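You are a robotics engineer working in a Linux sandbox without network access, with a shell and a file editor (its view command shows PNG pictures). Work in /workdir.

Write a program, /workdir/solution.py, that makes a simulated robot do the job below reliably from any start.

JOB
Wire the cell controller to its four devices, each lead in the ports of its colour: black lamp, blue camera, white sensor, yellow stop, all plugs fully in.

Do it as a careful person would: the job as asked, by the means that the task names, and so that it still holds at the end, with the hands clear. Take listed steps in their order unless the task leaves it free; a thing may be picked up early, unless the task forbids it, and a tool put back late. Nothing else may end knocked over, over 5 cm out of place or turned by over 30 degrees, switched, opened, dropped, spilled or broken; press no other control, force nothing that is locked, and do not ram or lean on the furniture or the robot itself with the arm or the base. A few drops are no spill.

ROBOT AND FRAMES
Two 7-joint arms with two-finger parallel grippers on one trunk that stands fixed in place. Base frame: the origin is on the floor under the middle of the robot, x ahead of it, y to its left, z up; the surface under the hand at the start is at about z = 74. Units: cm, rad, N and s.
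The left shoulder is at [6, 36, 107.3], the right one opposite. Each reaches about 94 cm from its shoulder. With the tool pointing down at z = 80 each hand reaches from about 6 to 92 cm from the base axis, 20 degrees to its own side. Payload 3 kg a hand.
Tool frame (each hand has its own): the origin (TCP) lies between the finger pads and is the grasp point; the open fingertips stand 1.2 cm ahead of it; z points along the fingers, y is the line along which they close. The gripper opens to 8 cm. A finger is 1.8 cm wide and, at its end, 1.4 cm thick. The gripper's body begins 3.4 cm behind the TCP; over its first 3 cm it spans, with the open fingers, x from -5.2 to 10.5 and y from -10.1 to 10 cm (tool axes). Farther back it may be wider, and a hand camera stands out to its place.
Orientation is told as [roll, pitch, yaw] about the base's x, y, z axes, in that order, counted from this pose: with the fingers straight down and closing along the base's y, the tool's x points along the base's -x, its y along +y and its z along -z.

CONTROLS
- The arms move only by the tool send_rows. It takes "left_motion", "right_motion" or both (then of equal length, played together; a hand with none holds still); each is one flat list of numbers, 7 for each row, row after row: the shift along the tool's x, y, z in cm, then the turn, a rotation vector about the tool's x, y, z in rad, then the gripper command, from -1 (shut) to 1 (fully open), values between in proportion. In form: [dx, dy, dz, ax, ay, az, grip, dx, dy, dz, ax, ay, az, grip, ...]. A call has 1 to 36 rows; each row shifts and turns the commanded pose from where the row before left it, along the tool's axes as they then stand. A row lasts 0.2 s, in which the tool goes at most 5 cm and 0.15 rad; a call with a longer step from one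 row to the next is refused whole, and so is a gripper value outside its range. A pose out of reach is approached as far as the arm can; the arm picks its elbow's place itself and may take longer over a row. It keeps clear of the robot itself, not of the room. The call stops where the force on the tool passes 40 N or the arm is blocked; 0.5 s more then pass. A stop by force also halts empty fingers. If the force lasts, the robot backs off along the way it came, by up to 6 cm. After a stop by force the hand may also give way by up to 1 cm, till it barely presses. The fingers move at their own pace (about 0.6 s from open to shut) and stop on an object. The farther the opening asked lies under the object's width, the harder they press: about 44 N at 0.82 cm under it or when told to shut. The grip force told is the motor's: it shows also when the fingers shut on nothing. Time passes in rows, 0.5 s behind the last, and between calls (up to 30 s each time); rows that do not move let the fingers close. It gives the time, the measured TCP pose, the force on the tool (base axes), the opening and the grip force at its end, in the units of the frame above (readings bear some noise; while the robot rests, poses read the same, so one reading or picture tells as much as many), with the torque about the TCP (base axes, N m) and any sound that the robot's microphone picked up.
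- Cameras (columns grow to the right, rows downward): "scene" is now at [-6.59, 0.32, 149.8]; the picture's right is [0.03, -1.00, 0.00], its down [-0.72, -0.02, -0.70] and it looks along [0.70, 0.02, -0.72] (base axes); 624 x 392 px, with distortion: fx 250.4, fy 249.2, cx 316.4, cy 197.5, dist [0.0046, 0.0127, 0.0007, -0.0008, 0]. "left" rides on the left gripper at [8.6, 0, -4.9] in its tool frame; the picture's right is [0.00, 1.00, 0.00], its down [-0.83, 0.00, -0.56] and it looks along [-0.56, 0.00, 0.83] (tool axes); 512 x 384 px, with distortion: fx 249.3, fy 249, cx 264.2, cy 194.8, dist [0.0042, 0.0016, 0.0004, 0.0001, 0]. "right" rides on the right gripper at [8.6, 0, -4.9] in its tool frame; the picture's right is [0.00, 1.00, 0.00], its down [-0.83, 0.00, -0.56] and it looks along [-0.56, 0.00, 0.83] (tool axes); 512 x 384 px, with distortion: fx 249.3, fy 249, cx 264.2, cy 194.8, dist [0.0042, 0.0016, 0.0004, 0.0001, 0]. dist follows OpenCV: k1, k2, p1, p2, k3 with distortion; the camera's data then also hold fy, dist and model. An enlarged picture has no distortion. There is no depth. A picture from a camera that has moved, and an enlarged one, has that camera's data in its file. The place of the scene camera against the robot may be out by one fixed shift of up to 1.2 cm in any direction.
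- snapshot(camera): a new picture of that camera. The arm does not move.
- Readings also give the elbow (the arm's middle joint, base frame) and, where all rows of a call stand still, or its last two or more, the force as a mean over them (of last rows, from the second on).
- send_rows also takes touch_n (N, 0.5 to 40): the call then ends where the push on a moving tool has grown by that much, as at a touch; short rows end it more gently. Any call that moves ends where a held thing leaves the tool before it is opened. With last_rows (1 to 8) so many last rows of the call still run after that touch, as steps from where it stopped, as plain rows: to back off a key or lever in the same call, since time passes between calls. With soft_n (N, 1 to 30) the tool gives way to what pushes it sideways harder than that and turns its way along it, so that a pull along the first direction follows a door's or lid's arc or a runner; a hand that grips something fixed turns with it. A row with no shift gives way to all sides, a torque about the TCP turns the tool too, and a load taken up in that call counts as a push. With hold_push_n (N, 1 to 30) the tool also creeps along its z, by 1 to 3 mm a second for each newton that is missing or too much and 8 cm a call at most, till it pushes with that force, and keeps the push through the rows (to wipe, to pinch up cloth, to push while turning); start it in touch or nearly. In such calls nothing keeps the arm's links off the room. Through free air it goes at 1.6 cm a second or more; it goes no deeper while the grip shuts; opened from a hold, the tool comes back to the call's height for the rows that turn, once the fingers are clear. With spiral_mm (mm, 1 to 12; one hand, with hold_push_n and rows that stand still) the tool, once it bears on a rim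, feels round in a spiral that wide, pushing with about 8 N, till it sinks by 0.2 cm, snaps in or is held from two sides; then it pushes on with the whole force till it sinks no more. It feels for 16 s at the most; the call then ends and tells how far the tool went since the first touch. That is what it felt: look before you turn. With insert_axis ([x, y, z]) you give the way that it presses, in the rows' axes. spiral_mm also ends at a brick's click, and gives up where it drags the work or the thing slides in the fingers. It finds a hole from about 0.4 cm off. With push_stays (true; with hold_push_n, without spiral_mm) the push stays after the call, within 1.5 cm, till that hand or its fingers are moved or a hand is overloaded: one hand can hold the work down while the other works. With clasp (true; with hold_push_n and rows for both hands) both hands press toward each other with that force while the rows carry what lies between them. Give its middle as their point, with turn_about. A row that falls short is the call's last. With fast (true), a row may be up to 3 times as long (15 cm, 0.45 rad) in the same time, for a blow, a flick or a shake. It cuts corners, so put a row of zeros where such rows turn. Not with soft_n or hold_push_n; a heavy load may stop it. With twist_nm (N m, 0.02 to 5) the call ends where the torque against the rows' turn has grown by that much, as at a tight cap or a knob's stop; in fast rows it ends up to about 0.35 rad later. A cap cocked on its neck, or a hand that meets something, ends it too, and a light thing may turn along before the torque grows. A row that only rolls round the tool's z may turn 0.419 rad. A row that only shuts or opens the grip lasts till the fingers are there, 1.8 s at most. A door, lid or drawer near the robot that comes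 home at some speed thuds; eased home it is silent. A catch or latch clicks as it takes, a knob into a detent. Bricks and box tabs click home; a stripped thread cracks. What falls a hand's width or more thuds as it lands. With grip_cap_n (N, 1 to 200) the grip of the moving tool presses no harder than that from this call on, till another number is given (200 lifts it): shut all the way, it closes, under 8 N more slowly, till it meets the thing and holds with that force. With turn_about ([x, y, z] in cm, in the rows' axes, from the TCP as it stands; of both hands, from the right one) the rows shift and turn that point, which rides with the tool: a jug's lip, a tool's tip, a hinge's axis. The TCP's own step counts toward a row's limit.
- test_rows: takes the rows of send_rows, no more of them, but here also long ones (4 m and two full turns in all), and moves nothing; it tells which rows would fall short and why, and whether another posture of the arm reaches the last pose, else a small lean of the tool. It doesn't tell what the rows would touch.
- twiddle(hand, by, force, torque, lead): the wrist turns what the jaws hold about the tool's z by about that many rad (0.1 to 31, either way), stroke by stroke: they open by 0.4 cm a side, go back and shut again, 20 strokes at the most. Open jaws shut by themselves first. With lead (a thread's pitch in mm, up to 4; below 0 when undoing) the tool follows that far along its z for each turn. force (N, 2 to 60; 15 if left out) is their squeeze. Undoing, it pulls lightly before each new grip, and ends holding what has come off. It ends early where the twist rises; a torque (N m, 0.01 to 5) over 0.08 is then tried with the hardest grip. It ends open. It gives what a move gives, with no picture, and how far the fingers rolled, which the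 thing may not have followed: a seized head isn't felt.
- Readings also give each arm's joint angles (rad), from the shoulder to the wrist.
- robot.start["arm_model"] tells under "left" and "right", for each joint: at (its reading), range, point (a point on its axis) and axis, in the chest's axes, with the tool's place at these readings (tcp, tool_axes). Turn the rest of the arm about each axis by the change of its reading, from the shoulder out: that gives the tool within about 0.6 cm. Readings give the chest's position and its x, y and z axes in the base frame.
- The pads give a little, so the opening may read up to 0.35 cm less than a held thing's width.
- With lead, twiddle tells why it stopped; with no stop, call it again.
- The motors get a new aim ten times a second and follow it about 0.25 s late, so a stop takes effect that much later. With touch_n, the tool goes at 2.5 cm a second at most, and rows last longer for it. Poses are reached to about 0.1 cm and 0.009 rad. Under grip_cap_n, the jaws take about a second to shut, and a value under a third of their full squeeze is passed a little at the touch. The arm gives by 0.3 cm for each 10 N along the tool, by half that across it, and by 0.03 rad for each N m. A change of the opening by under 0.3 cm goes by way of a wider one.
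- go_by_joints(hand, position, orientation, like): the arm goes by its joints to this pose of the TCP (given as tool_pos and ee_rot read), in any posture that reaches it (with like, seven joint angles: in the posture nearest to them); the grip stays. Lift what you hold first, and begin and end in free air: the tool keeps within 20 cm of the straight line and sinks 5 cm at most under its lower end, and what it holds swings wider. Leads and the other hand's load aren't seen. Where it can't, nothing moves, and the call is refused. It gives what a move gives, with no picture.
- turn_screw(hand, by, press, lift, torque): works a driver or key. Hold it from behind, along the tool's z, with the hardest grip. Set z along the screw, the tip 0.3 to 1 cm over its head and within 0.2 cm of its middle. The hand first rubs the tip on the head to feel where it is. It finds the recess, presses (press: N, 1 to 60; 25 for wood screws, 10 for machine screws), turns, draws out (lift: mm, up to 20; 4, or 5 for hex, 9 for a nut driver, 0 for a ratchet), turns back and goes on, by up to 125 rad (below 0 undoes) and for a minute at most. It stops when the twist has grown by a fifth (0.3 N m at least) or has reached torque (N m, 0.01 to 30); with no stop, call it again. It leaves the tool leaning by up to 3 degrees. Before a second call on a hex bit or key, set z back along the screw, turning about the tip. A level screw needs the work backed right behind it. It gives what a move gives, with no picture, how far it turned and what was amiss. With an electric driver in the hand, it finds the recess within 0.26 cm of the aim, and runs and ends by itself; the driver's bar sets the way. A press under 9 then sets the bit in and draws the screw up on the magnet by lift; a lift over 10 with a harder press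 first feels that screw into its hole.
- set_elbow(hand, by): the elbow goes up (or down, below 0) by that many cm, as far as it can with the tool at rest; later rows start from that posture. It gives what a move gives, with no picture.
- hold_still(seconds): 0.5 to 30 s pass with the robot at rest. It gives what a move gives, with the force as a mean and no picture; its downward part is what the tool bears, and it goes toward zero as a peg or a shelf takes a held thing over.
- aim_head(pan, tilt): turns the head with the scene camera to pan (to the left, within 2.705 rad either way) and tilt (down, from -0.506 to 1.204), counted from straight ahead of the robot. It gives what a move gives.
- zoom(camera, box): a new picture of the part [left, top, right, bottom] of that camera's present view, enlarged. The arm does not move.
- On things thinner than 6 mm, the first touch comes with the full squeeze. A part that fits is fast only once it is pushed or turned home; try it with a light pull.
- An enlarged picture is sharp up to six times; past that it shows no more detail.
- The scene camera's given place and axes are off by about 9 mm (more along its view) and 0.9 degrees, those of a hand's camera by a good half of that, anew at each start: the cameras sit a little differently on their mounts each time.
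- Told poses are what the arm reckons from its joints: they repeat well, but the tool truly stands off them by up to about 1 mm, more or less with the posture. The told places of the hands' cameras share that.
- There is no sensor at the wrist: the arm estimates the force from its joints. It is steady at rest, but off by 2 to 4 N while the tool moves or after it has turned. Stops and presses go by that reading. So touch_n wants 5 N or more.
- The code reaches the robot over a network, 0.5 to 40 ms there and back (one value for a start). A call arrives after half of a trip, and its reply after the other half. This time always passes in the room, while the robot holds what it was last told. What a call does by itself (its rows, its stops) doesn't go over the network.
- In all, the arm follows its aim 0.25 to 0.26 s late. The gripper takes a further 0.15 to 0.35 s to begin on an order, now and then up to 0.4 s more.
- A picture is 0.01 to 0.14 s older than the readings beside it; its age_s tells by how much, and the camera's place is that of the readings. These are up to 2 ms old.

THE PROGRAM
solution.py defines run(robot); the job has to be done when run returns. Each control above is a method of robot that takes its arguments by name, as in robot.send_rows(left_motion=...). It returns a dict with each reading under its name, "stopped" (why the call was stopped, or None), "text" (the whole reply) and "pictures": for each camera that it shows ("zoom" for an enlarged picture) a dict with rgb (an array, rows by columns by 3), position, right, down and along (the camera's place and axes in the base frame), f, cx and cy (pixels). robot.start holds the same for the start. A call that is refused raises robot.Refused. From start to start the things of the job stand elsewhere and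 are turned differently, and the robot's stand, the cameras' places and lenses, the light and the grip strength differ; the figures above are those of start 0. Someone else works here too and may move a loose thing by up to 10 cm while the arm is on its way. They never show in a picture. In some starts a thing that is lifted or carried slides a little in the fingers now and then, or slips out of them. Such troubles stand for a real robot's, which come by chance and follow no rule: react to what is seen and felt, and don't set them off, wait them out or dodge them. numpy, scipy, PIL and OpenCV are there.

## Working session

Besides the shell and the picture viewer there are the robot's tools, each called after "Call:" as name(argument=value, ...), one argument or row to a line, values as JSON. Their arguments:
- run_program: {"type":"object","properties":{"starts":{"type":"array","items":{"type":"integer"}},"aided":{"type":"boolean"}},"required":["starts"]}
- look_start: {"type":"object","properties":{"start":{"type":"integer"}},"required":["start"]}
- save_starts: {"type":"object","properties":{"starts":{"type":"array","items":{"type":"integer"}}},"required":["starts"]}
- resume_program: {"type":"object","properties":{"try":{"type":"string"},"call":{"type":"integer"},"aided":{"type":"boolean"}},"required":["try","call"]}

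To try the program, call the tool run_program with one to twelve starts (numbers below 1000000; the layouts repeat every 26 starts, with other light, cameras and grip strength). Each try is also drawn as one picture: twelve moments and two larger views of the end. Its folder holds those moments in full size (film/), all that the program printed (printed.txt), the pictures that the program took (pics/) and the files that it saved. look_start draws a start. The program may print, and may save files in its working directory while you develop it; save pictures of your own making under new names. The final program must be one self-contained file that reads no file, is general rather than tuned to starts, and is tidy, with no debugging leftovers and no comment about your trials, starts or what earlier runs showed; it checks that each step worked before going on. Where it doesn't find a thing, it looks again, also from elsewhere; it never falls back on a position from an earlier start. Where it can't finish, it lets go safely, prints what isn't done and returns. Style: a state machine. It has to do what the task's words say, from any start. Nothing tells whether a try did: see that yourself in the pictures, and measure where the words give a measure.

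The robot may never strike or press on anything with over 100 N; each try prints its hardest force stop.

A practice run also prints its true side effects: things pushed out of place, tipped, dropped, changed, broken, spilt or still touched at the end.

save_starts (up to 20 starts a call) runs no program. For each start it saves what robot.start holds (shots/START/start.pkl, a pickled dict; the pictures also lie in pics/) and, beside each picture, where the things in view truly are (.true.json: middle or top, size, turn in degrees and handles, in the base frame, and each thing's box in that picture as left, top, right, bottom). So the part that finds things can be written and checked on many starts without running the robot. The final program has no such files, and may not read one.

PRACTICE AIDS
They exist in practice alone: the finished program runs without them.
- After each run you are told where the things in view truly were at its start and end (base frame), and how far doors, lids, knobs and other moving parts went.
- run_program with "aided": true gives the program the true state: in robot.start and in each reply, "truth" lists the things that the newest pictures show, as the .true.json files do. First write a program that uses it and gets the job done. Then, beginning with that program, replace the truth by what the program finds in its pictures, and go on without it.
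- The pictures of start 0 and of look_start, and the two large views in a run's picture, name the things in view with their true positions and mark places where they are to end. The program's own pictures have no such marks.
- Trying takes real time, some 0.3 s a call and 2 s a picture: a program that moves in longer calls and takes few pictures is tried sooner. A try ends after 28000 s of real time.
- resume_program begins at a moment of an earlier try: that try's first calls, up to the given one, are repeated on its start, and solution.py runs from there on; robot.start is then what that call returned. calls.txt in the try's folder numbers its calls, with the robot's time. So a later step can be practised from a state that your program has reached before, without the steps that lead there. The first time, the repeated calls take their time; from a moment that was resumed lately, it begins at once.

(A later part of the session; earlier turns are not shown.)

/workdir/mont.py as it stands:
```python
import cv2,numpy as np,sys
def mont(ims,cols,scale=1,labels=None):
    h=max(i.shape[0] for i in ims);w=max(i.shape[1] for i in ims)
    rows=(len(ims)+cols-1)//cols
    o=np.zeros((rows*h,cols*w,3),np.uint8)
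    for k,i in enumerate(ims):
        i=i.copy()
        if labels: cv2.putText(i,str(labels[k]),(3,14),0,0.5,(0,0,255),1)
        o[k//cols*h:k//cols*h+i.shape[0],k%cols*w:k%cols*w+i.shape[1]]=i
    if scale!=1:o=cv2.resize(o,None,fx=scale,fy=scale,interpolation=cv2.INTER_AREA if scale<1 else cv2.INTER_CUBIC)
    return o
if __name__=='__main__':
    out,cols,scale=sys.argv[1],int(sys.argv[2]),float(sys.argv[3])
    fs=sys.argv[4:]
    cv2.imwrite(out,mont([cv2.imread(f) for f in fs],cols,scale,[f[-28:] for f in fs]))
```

View /workdir/v/a.png

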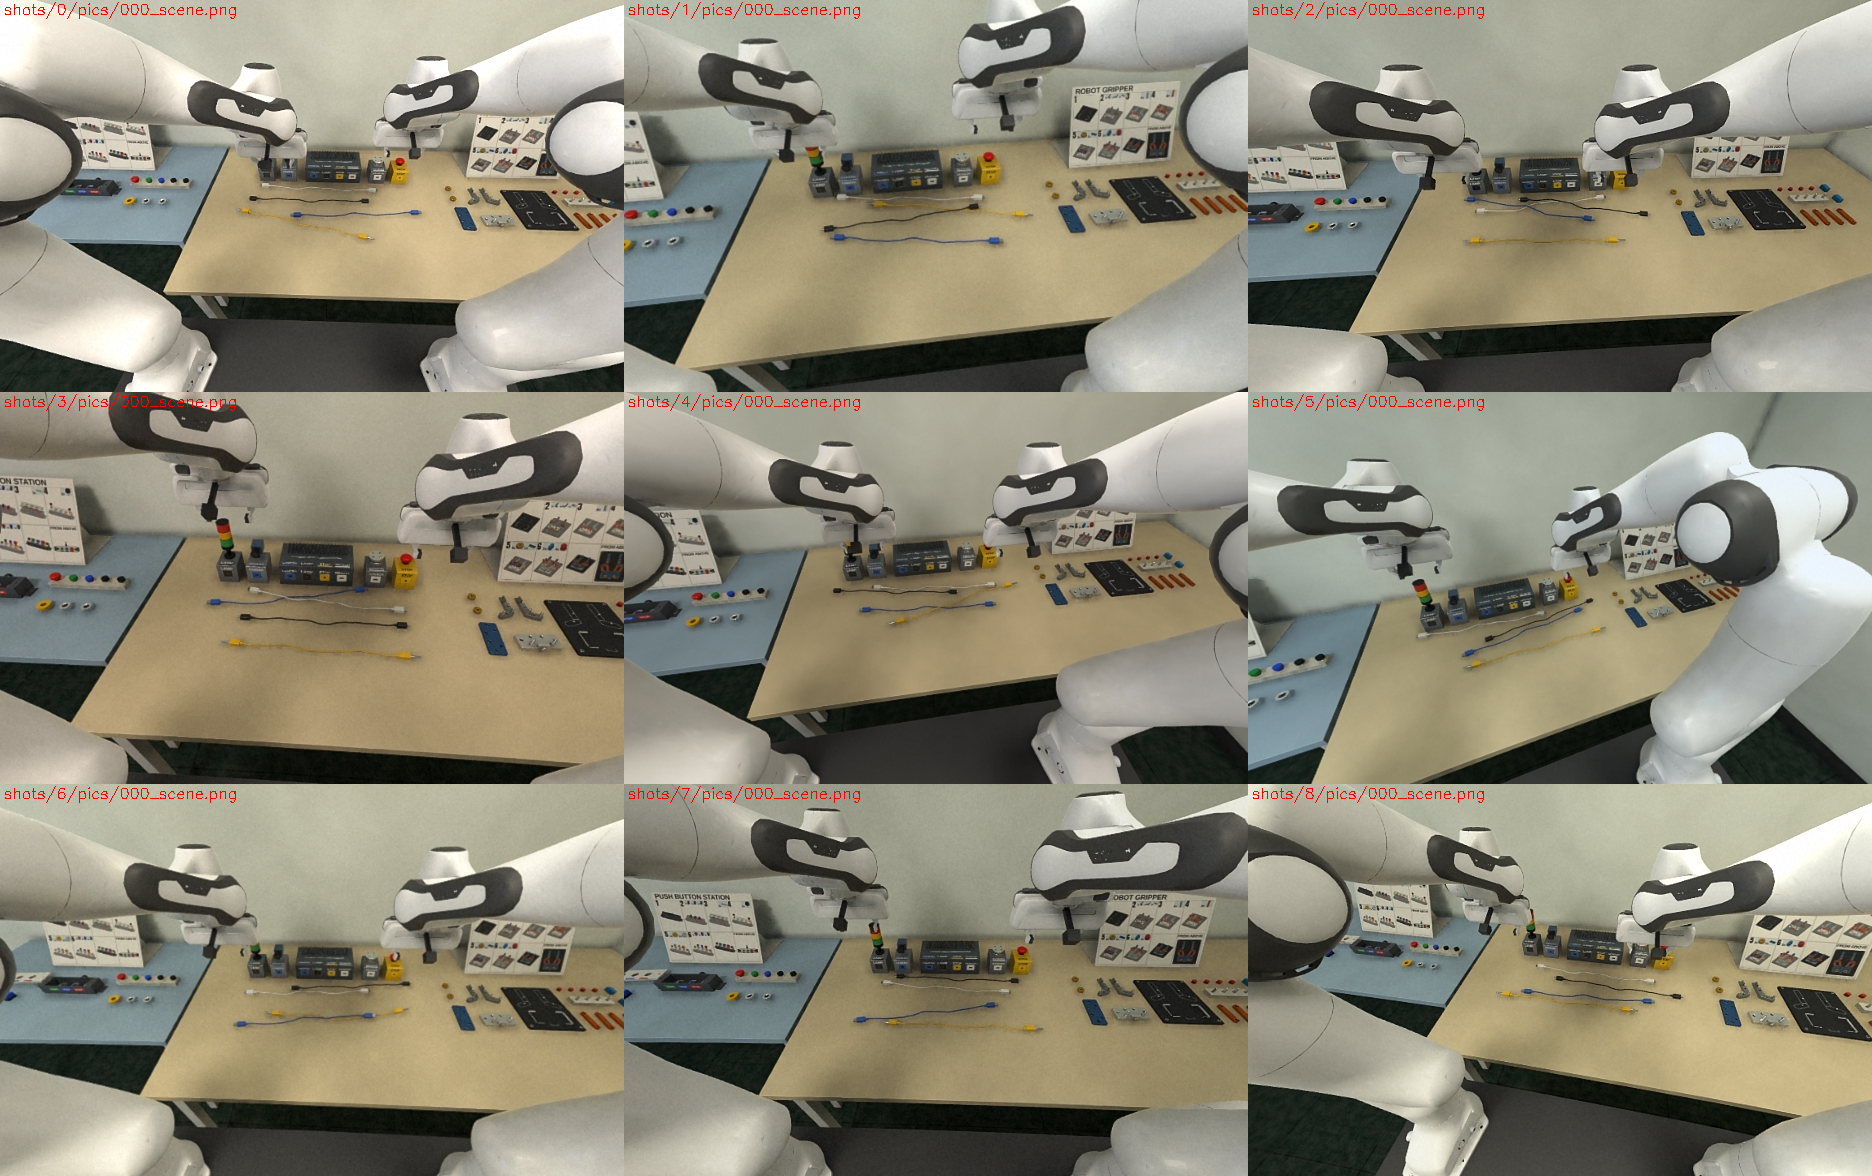

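View /workdir/v/b.png

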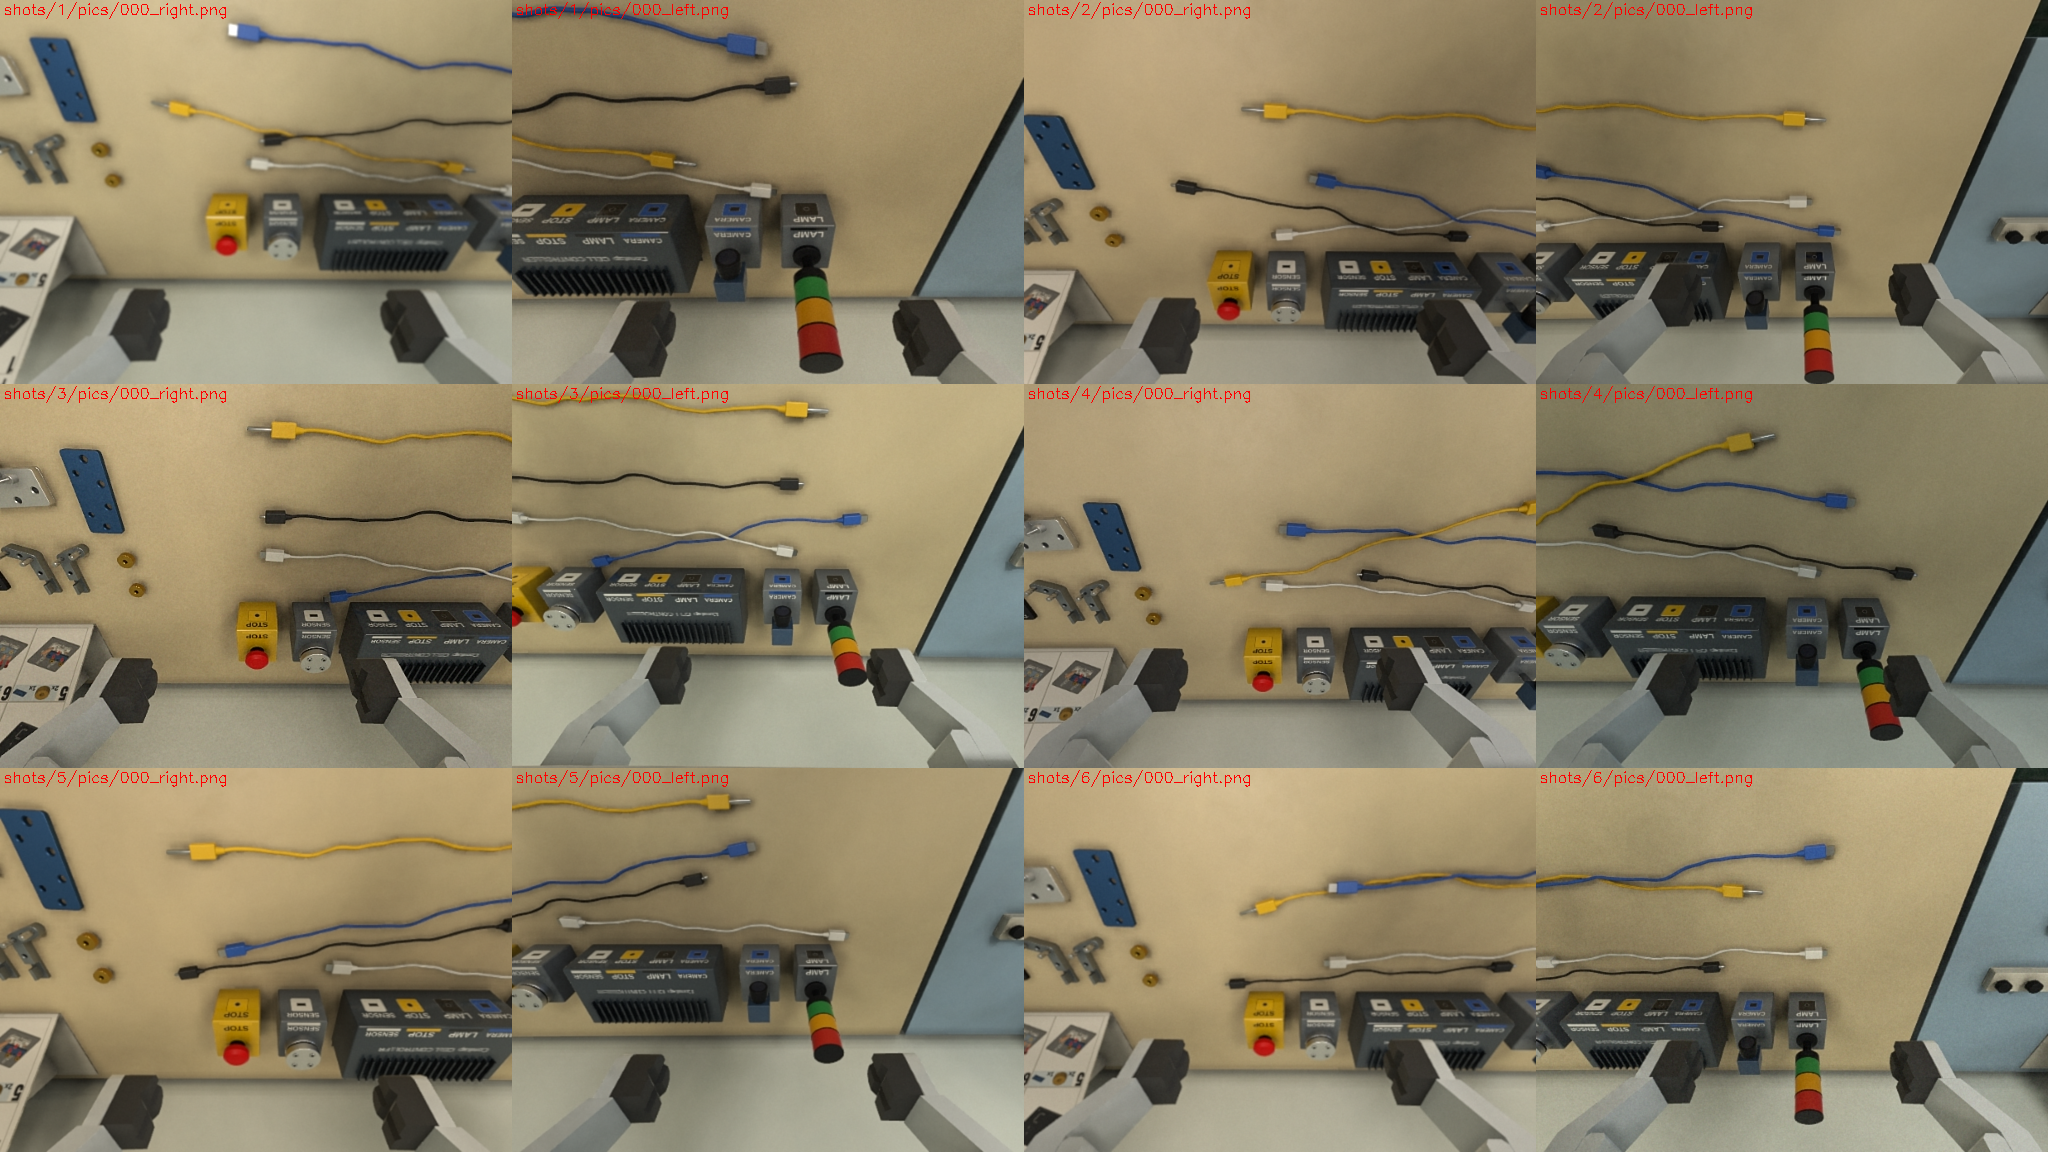

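```bash
cd /workdir; cat > lib0.py <<'E'
import numpy as np, cv2, pickle, time
from scipy.spatial.transform import Rotation as Rot
R0=np.diag([-1.,1,-1])
def rpy2R(r): return Rot.from_euler('xyz',r).as_matrix()@R0
def R2rpy(R): return Rot.from_matrix(R@R0.T).as_euler('xyz')
class A:
    def __init__(s,robot):
        s.r=robot; s.last=robot.start
        s.cmd={h:[np.array(s.last[h+'_tool_pos'],float),rpy2R(s.last[h+'_ee_rot'])] for h in('left','right')}
        s.g={h:s.last[h+'_finger_gap']/4-1 for h in('left','right')}
        for h in s.g:
            s.g[h]=min(1,s.g[h]) if s.last[h+'_finger_force']<5 else -1
        s.n=0
    def pose(s,h): return np.array(s.last[h+'_tool_pos'],float),rpy2R(s.last[h+'_ee_rot'])
    def rows(s,h,p,R,g,step,rs=0.14,n=None):
        p0,Ra=s.pose(h)
        rv=Rot.from_matrix(Ra.T@R).as_rotvec()
        n=n or max(1,int(np.ceil(max(np.linalg.norm(p-p0)/step,np.linalg.norm(rv)/rs))))
        rows=[];Rc=Ra
        for i in range(n):
            rows.append(list(Rc.T@(p-p0)/n)+list(rv/n)+[g]); Rc=Rc@Rot.from_rotvec(rv/n).as_matrix()
        return rows
    def go(s,h,p=None,R=None,g=None,step=4,n=None,**kw):
        p0,Ra=s.pose(h)
        p=p0 if p is None else np.array(p,float)
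        R=Ra if R is None else (rpy2R(R) if np.ndim(R)==1 else R)
        if g is not None:s.g[h]=g
        rows=s.rows(h,p,R,s.g[h],step,n=n)
        for i in range(0,len(rows),36):
            s.last=s.r.send_rows(**{h+'_motion':[float(x) for r in rows[i:i+36] for x in r]},**kw)
            if s.last['stopped']:break
        l=s.last
        print('go',h,np.round(p,2),np.round(R2rpy(R),3),'->',l[h+'_tool_pos'],l[h+'_ee_rot'],'F',l[h+'_force'],'gap',l[h+'_finger_gap'],l[h+'_finger_force'],l['stopped'],'t',l['time'])
        return s.last
    def save(s,name,r):
        pickle.dump((r,{k:v for k,v in s.last.items() if k!='pictures'}),open(name+'.pkl','wb'))
E
cat lib0.py > solution.py; cat >> solution.py <<'E'
def run(robot):
    a=A(robot)
    print(robot.start.get('truth'))
    r=a.go('left',[66,10,90],[0,-0.3,0]); print(r['text'],r.keys(),r['pictures'].keys())
    r=a.go('right',[66,-18,90],[0,-0.3,0])
    r=robot.snapshot(camera='left');print(r['text'],r.keys());a.save('l',r)
    r=robot.snapshot(camera='right');a.save('r',r)
    for i,b in enumerate([[0,100,170,230],[150,100,320,230],[300,100,470,230]]):
        r=robot.zoom(camera='left',box=b);a.save('zl%d'%i,r);print(r['text'],{k:(v if k!='rgb' else v.shape) for k,v in r['pictures']['zoom'].items()})
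        r=robot.zoom(camera='right',box=b);a.save('zr%d'%i,r)
    r=robot.zoom(camera='left',box=[0,0,512,384]);print(r['text'],{k:(v if k!='rgb' else v.shape) for k,v in r['pictures']['zoom'].items()})
    r=robot.zoom(camera='left',box=[0,100,512,200]);print(r['text'],{k:(v if k!='rgb' else v.shape) for k,v in r['pictures']['zoom'].items()})
    r=robot.zoom(camera='left',box=[200,150,250,200]);print(r['text'],{k:(v if k!='rgb' else v.shape) for k,v in r['pictures']['zoom'].items()})
    print(r.get('truth'))
E
```

```text
(no output)
```

Call:
run_program(
  starts=[0],
  aided=true,
)

```text
start 0: the program ran to its end; ended at 4 s after 13 calls; force stops 0; side effects: none; picture: runs/003_start0/film.png
truly, at the start (base frame, cm): yellow lead middle [52.5, 7.5, 74.3]; yellow plug middle [58.3, 31.8, 74.7], turned -14.0 degrees; yellow plug middle [46.3, -16.7, 74.7], turned 166.0 degrees; blue lead middle [57.7, -14.3, 74.3]; blue plug middle [56.5, 9.8, 74.7], turned 3.0 degrees; blue plug middle [59.3, -38.4, 74.7], turned -177.0 degrees; black lead middle [65.3, 5.3, 74.3]; black plug middle [65.1, 29.3, 74.7], turned 0.0 degrees; black plug middle [65.1, -18.6, 74.7], turned 180.0 degrees; white lead middle [72.6, 1.4, 74.3]; white plug middle [73.6, 25.4, 74.7], turned -2.0 degrees; white plug middle [72.1, -22.5, 74.7], turned 178.0 degrees; thumb nut middle [67.5, -56.5, 74.7], turned 90.0 degrees; palm cover middle [57.0, -57.9, 74.4], turned -2.0 degrees; thumb nut middle [73.7, -56.5, 74.7], turned 90.0 degrees
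truly, at the end (base frame, cm): yellow lead middle [52.5, 7.5, 74.3]; yellow plug middle [58.3, 31.8, 74.7], turned -14.0 degrees; yellow plug middle [46.3, -16.7, 74.7], turned 166.0 degrees; blue lead middle [57.7, -14.3, 74.3]; blue plug middle [56.5, 9.8, 74.7], turned 3.0 degrees; blue plug middle [59.3, -38.4, 74.7], turned -177.0 degrees; black lead middle [65.3, 5.3, 74.3]; black plug middle [65.1, 29.3, 74.7], turned 0.0 degrees; black plug middle [65.1, -18.6, 74.7], turned 180.0 degrees; white lead middle [72.6, 1.4, 74.3]; white plug middle [73.6, 25.4, 74.7], turned -2.0 degrees; white plug middle [72.1, -22.5, 74.7], turned 178.0 degrees; thumb nut middle [67.5, -56.5, 74.7], turned 90.0 degrees; thumb nut middle [73.7, -56.5, 74.7], turned 90.0 degrees; palm cover middle [57.0, -57.9, 74.4], turned -2.0 degrees
-01]), 'f': 250.9, 'cx': 264.1, 'cy': 199.3, 'age_s': 0.046, 'rgb': (384, 512, 3)}
7.68 times; it has an f, cx and cy of its own {'position': array([56.33, 10.09, 92.04]), 'right': array([8.e-04, 1.e+00, 4.e-04]), 'down': array([ 0.6212, -0.0008,  0.7836]), 'along': array([ 7.836e-01, -4.000e-04, -6.212e-01]), 'f': 1913.7, 'cx': 556.9, 'cy': 344.0, 'age_s': 0.032, 'rgb': (384, 512, 3)}
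[{'name': 'yellow lead', 'centre': [52.5, 7.5, 74.3], 'corners': [[47.1, -13.5, 74.7], [47.1, -13.5, 74.7], [57.5, 28.6, 74.7], [57.5, 28.6, 74.7]], 'top_z': 74.7}, {'name': 'yellow plug', 'centre': [58.3, 31.8, 74.7], 'size': [1.7, 1.4, 7.0], 'yaw': -14.0, 'tilt': 90, 'foot_top_z': [74.0, 75.4]}, {'name': 'yellow plug', 'centre': [46.3, -16.7, 74.7], 'size': [1.7, 1.4, 7.0], 'yaw': 166.0, 'tilt': 90, 'foot_top_z': [74.0, 75.4]}, {'name': 'blue lead', 'centre': [57.7, -14.3, 74.3], 'corners': [[56.6, 7.4, 74.7], [59.2, -35.9, 74.7], [59.2, -35.9, 74.7], [56.6, 7.4, 74.7]], 'top_z': 74.7}, {'name': 'blue plug', 'centre': [56.5, 9.8, 74.7], 'size': [1.7, 1.4, 5.3], 'yaw': 3.0, 'tilt': 90, 'foot_top_z': [74.0, 75.4]}, {'name': 'blue plug', 'centre': [59.3, -38.4, 74.7], 'size': [1.7, 1.4, 5.3], 'yaw': -177.0, 'tilt': 90, 'foot_top_z': [74.0, 75.4]}, {'name': 'black lead', 'centre': [65.3, 5.3, 74.3], 'corners': [[65.1, 27.0, 74.7], [65.1, -16.4, 74.7], [65.1, -16.4, 74.7], [65.1, 27.0, 74.7]], 'top_z': 74.7}, {'name': 'black plug', 'centre': [65.1, 29.3, 74.7], 'size': [1.7, 1.4, 5.0], 'yaw': 0.0, 'tilt': 90, 'foot_top_z': [74.0, 75.4]}, {'name': 'black plug', 'centre': [65.1, -18.6, 74.7], 'size': [1.7, 1.4, 5.0], 'yaw': 180.0, 'tilt': 90, 'foot_top_z': [74.0, 75.4]}, {'name': 'white lead', 'centre': [72.6, 1.4, 74.3], 'corners': [[72.1, -20.3, 74.7], [72.1, -20.3, 74.7], [73.5, 23.1, 74.7], [73.5, 23.1, 74.7]], 'top_z': 74.7}, {'name': 'white plug', 'centre': [73.6, 25.4, 74.7], 'size': [1.7, 1.4, 4.9], 'yaw': -2.0, 'tilt': 90, 'foot_top_z': [74.0, 75.4]}, {'name': 'white plug', 'centre': [72.1, -22.5, 74.7], 'size': [1.7, 1.4, 4.9], 'yaw': 178.0, 'tilt': 90, 'foot_top_z': [74.0, 75.4]}, {'name': 'thumb nut', 'centre': [67.5, -56.5, 74.7], 'size': [2.6, 2.6, 1.5], 'yaw':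 90.0, 'tilt': 0, 'foot_top_z': [74.0, 75.5]}, {'name': 'thumb nut', 'centre': [73.7, -56.5, 74.7], 'size': [2.6, 2.6, 1.5], 'yaw': 90.0, 'tilt': 0, 'foot_top_z': [74.0, 75.5]}, {'name': 'palm cover', 'centre': [57.0, -57.9, 74.4], 'size': [11.6, 5.0, 0.8], 'yaw': -2.0, 'tilt': 0, 'foot_top_z': [74.0, 74.8]}]
```

```bash
cd /workdir; ls -R runs/003_start0; cut -c1-900 runs/003_start0/printed.txt | tail -n +2; cat runs/003_start0/calls.txt | cut -c1-200
```

```text
runs/003_start0:
calls.txt
film
film.png
l.pkl
pics
printed.txt
r.pkl
solution.py
zl0.pkl
zl1.pkl
zl2.pkl
zr0.pkl
zr1.pkl
zr2.pkl

runs/003_start0/film:
00_0s.png
01_0s.png
02_0s.png
03_0s.png
04_0s.png
05_0s.png
06_4s.png
07_4s.png
08_4s.png
09_4s.png
10_4s.png
11_4s.png

runs/003_start0/pics:
000_left.json
000_left.png
000_right.json
000_right.png
000_scene.json
000_scene.png
003_left.json
003_left.png
004_right.json
004_right.png
005_zoom.json
005_zoom.png
006_zoom.json
006_zoom.png
007_zoom.json
007_zoom.png
008_zoom.json
008_zoom.png
009_zoom.json
009_zoom.png
010_zoom.json
010_zoom.png
011_zoom.json
011_zoom.png
012_zoom.json
012_zoom.png
013_zoom.json
013_zoom.png
go left [66. 10. 90.] [ 0.  -0.3  0. ] -> [66.0, 9.95, 89.99] [0.002, -0.302, -0.002] F [1.3, 1.4, -1.3] gap 8.01 0.0 None t 2.0
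time: 2.0
left_tool_pos: [66.0, 9.95, 89.99]
left_ee_rot: [0.002, -0.302, -0.002]
left_force: [1.3, 1.4, -1.3]
left_torque: [-0.05, 0.07, -0.01]
left_finger_gap: 8.01
left_finger_force: 0.0
left_joint angles: [0.41, 0.442, 0.002, 2.019, -0.3, 0.421, 0.668]
left_elbow: [25.22, 27.61, 132.32]
right_tool_pos: [58.87, -25.65, 104.12]
right_ee_rot: [0.0, -0.001, 0.002]
right_force: [0.1, 0.5, -0.3]
right_torque: [-0.08, -0.02, -0.08]
right_finger_gap: 8.01
right_finger_force: 0.1
right_joint angles: [0.112, 0.003, 0.082, 2.145, -0.002, 0.991, 0.194]
right_elbow: [14.22, -34.4, 138.91]
left joints allow a turn about the tool's z of: [4.712, -2.269]
chest position: [-0.02, -0.01, 107.31]
chest axes: [[1.0, -0.0001, 0.0001], [0.0001, 1.0, 0.0], [-0.0001, 0.0, 1.0]]
head pan, tilt: [0.033, 0.798] dict_keys(['stopped', 'text', 'time', 'left_tool_pos', 'left_ee_rot', 'left_force', 'left_torque', 'left_finger_gap', 'left_finger_force', 'left_joint angles', 'left_elbow', 'right_tool_pos', 'right_ee_rot', 'right_force', 'right_torque', 'right_finger_gap', 'right_finger_force', 'right_joint angles', 'right_elbow', "left joints allow a turn about the tool's z of", 'chest position', 'chest axes', 'head pan, tilt', 'truth', 'pictures']) dict_keys([])
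go right [ 66. -18.  90.] [ 0.  -0.3  0. ] -> [65.95, -17.94, 89.99] [0.0, -0.298, 0.002] F [-1.6, 0.1, 0.6] gap 8.01 0.2 None t 3.5
taken dict_keys(['stopped', 'text', 'taken', 'truth', 'pictures'])
2.95 times; it has an f, cx and cy of its own {'position': array([56.32, 10.08, 92.05]), 'right': array([9.e-04, 1.e+00, 5.e-04]), 'down': array([ 0.6212, -0.0009,  0.7837]), 'along': array([ 7.837e-01, -4.000e-04, -6.212e-01]), 'f': 736.3, 'cx': 780.1, 'cy': 280.1, 'age_s': 0.039, 'rgb': (384, 512, 3)}
2.95 times; it has an f, cx and cy of its own {'position': array([56.33, 10.09, 92.04]), 'right': array([7.e-04, 1.e+00, 5.e-04]), 'down': array([ 0.6213, -0.0008,  0.7836]), 'along': array([ 7.836e-01, -3.000e-04, -6.213e-01]), 'f': 735.4, 'cx': 341.8, 'cy': 279.9, 'age_s': 0.046, 'rgb': (384, 512, 3)}
2.95 times; it has an f, cx and cy of its own {'position': array([56.34, 10.09, 92.04]), 'right': array([7.e-04, 1.e+00, 5.e-04]), 'down': array([ 0.6213, -0.0009,  0.7836]), 'along': array([ 7.836e-01, -3.000e-04, -6.213e-01]), 'f': 735.8, 'cx': -99.5, 'cy': 279.8, 'age_s': 0.019, 'rgb': (384, 512, 3)}
1.00 times; it has an f, cx and cy of its own {'position': array([56.33, 10.09, 92.04]), 'right': array([8.e-04, 1.e+00, 5.e-04]), 'down': array([ 0.6213, -0.0008,  0.7836]), 'along': array([ 7.836e-01, -3.000e-04, -6.213e-01]), 'f': 249.8, 'cx': 264.0, 'cy': 194.9, 'age_s': 0.026, 'rgb': (384, 512, 3)}
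1.01 times; it has an f, cx and cy of its own {'position': array([56.33, 10.09, 92.04]), 'right': array([8.e-04, 1.e+00, 4.e-04]), 'down': array([ 0.6212, -0.0008,  0.7836]), 'along': array([ 7.836e-01, -4.000e-04, -6.212e-01]), 'f': 250.9, 'cx': 264.1, 'cy': 199.3, 'age_s': 0.046, 'rgb': (384, 512, 3)}
7.68 times; it has an f, cx and cy of its own {'position': array([56.33, 10.09, 92.04]), 'right': array([8.e-04, 1.e+00, 4.e-04]), 'down': array([ 0.6212, -0.0008,  0.7836]), 'along': array([ 7.836e-01, -4.000e-04, -6.212e-01]), 'f': 1913.7, 'cx': 556.9, 'cy': 344.0, 'age_s': 0.032, 'rgb': (384, 512, 3)}
[{'name': 'yellow lead', 'centre': [52.5, 7.5, 74.3], 'corners': [[47.1, -13.5, 74.7], [47.1, -13.5, 74.7], [57.5, 28.6, 74.7], [57.5, 28.6, 74.7]], 'top_z': 74.7}, {'name': 'yellow plug', 'centre': [58.3, 31.8, 74.7], 'size': [1.7, 1.4, 7.0], 'yaw': -14.0, 'tilt': 90, 'foot_top_z': [74.0, 75.4]}, {'name': 'yellow plug', 'centre': [46.3, -16.7, 74.7], 'size': [1.7, 1.4, 7.0], 'yaw': 166.0, 'tilt': 90, 'foot_top_z': [74.0, 75.4]}, {'name': 'blue lead', 'centre': [57.7, -14.3, 74.3], 'corners': [[56.6, 7.4, 74.7], [59.2, -35.9, 74.7], [59.2, -35.9, 74.7], [56.6, 7.4, 74.7]], 'top_z': 74.7}, {'name': 'blue plug', 'centre': [56.5, 9.8, 74.7], 'size': [1.7, 1.4, 5.3], 'yaw': 3.0, 'tilt': 90, 'foot_top_z': [74.0, 75.4]}, {'name': 'blue plug', 'centre': [59.3, -38.4, 74.7], 'size': [1.7, 1.4, 5.3], 'yaw': -177.0, 'tilt': 90, 'foot_top_z': [74.0, 75.4]}, {'name': 'black lead', 'centre': [65.3, 5
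1 2.0 s send_rows
2 3.5 s send_rows
3 3.5 s snapshot
4 3.5 s snapshot
5 3.6 s zoom
6 3.6 s zoom
7 3.6 s zoom
8 3.6 s zoom
9 3.6 s zoom
10 3.7 s zoom
11 3.7 s zoom
12 3.7 s zoom
13 3.7 s zoom
```

View /workdir/runs/003_start0/film.png

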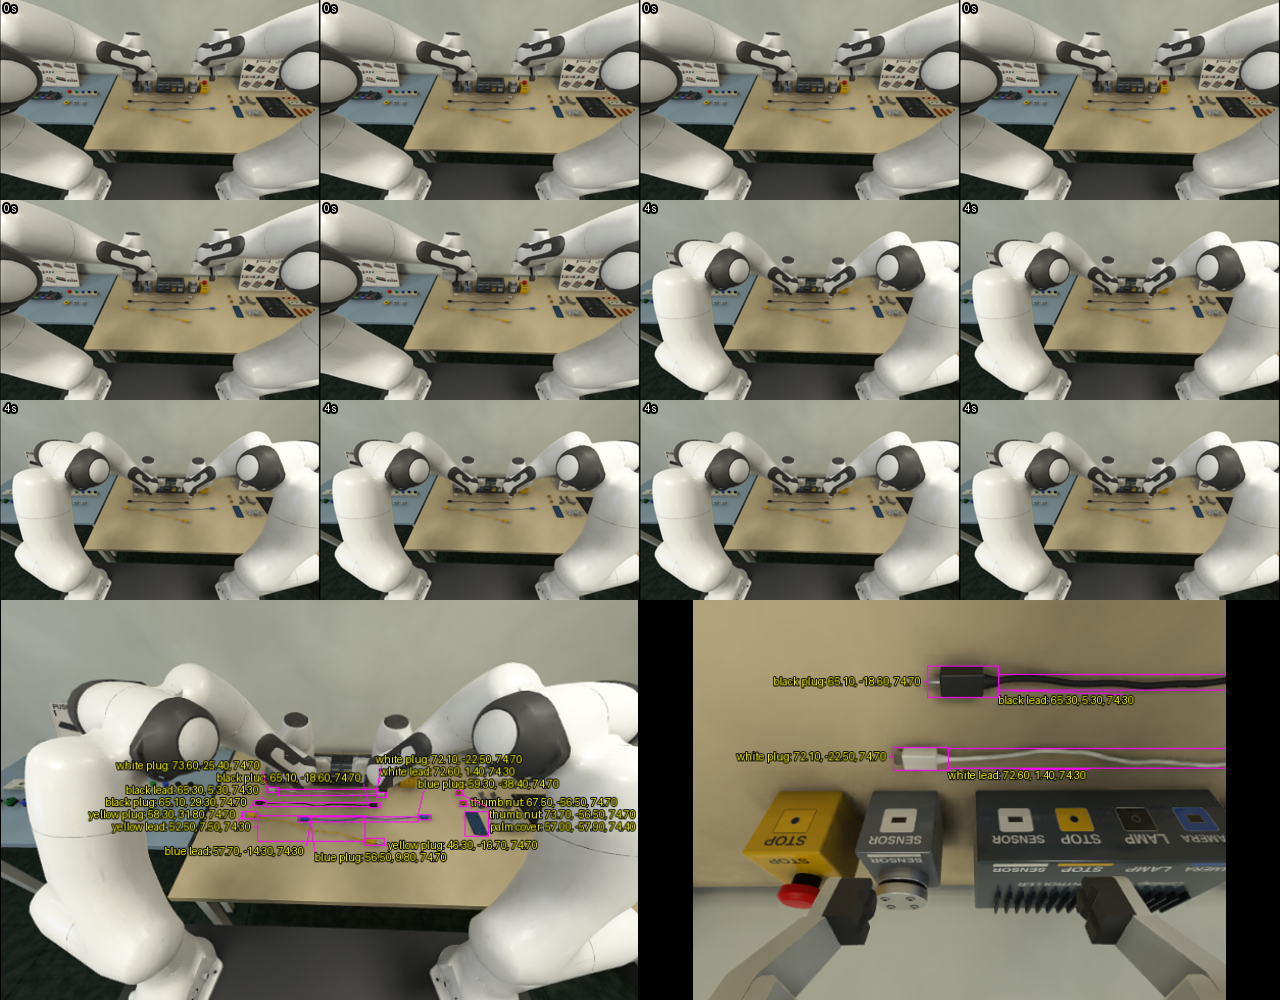

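```bash
cd /workdir; python3 mont.py v/a.png 3 1 runs/003_start0/pics/{005,007,009,006,008,010}_zoom.png runs/003_start0/pics/00{3_left,4_right}.png runs/003_start0/pics/013_zoom.png
```

```text
(no output)
```

View /workdir/v/a.png

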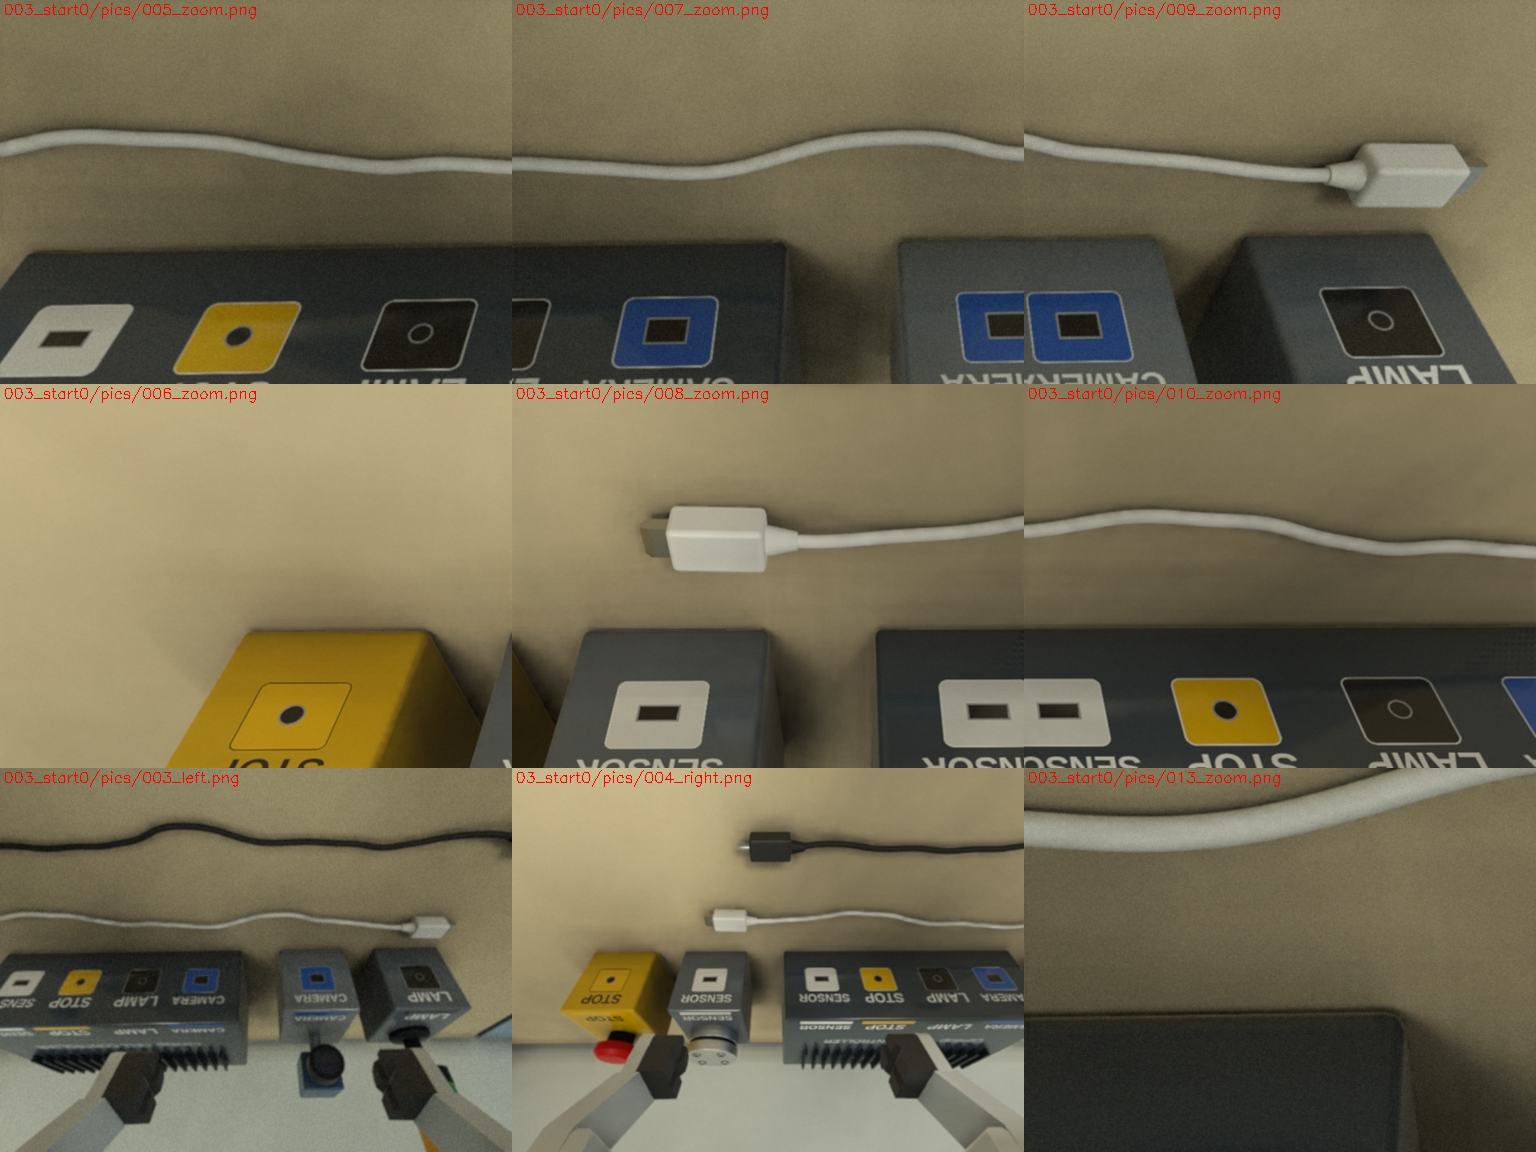

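```bash
cd /workdir; cat > cam.py <<'E'
import numpy as np, cv2, pickle, json
def ray(p,u,v):
    x=(u-p['cx'])/p['f'];y=(v-p['cy'])/p.get('fy',p['f'])
    if p.get('dist') is not None:
        x,y=cv2.undistortPoints(np.array([[[x,y]]],float),np.eye(3),np.array(p['dist'],float))[0,0]
    d=np.array(p['right'])*x+np.array(p['down'])*y+np.array(p['along'])
    return np.array(p['position'],float),d/np.linalg.norm(d)
def proj(p,P):
    P=np.asarray(P,float)-np.array(p['position'])
    z=P@np.array(p['along']);x=P@np.array(p['right'])/z;y=P@np.array(p['down'])/z
    if p.get('dist') is not None:
        k1,k2,p1,p2,k3=p['dist'];r=x*x+y*y;c=1+k1*r+k2*r*r+k3*r**3
        x,y=x*c+2*p1*x*y+p2*(r+2*x*x),y*c+p1*(r+2*y*y)+2*p2*x*y
    return np.stack([p['f']*x+p['cx'],p.get('fy',p['f'])*y+p['cy']],-1)
def tri(rs):
    A=sum(np.eye(3)-np.outer(d,d) for o,d in rs);b=sum((np.eye(3)-np.outer(d,d))@o for o,d in rs)
    X=np.linalg.solve(A,b);return X,[np.linalg.norm(np.cross(X-o,d)) for o,d in rs]
def onplane(p,u,v,ax,val):
    o,d=ray(p,u,v);return o+d*(val-o[ax])/d[ax]
def load(f):
    p=json.load(open(f+'.json'));p['rgb']=cv2.imread(f+'.png')[...,::-1].copy()
    for k in('position','right','down','along'):p[k]=np.array(p[k])
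    return p
def rect(p,o,eu,ev,w,h):
    u,v=np.meshgrid(np.arange(w),np.arange(h))
    P=np.array(o)+u[...,None]*np.array(eu)+v[...,None]*np.array(ev)
    m=proj(p,P).astype(np.float32)
    return cv2.remap(p['rgb'],m[...,0],m[...,1],cv2.INTER_CUBIC)
E
python3 - <<'E'
from cam import *
from mont import mont
d='runs/003_start0/pics/'
L=lambda n:load(d+'%03d_zoom'%n)
print(tri([ray(L(5),238,336),ray(L(10),1225-1024,710-384)]))
print(tri([ray(L(5),420,333),ray(L(10),1400-1024,709-384)]))
print(tri([ray(L(5),67,339),ray(L(10),1060-1024,710-384)]))
print(onplane(L(10),200,627-384,2,74),onplane(L(8),150,631-384,2,74),onplane(L(6),340,631-384,2,74),onplane(L(9),300,235,2,74))
ims=[]
for s in range(26):
    for c in ['left','right']:
        p=load(f'shots/{s}/pics/000_{c}')
        ims.append(rect(p,[79,45 if c=='left' else 25,84],[0,-.08,0],[0,0,-.08],860,140)[...,::-1])
cv2.imwrite('v/a.png',mont(ims[:26],2,1,[i//2 for i in range(26)]))
cv2.imwrite('v/b.png',mont(ims[26:],2,1,[i//2 for i in range(26,52)]))
E
```

```text
(array([76.4548723 , -7.90651643, 78.14101172]), [np.float64(0.22947109296624899), np.float64(0.22947109296626916)])
(array([76.55685181, -1.95639174, 77.99074349]), [np.float64(0.2024210598656791), np.float64(0.2024210598657037)])
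(array([ 76.36077997, -13.43112984,  78.26479815]), [np.float64(0.2731370254345062), np.float64(0.2731370254344942)])
[76.62991965 -6.83618219 74.        ] [ 76.85617628 -25.0471514   74.        ] [ 76.82933651 -34.25332274  74.        ] [76.46829492 24.72999    74.        ]
```

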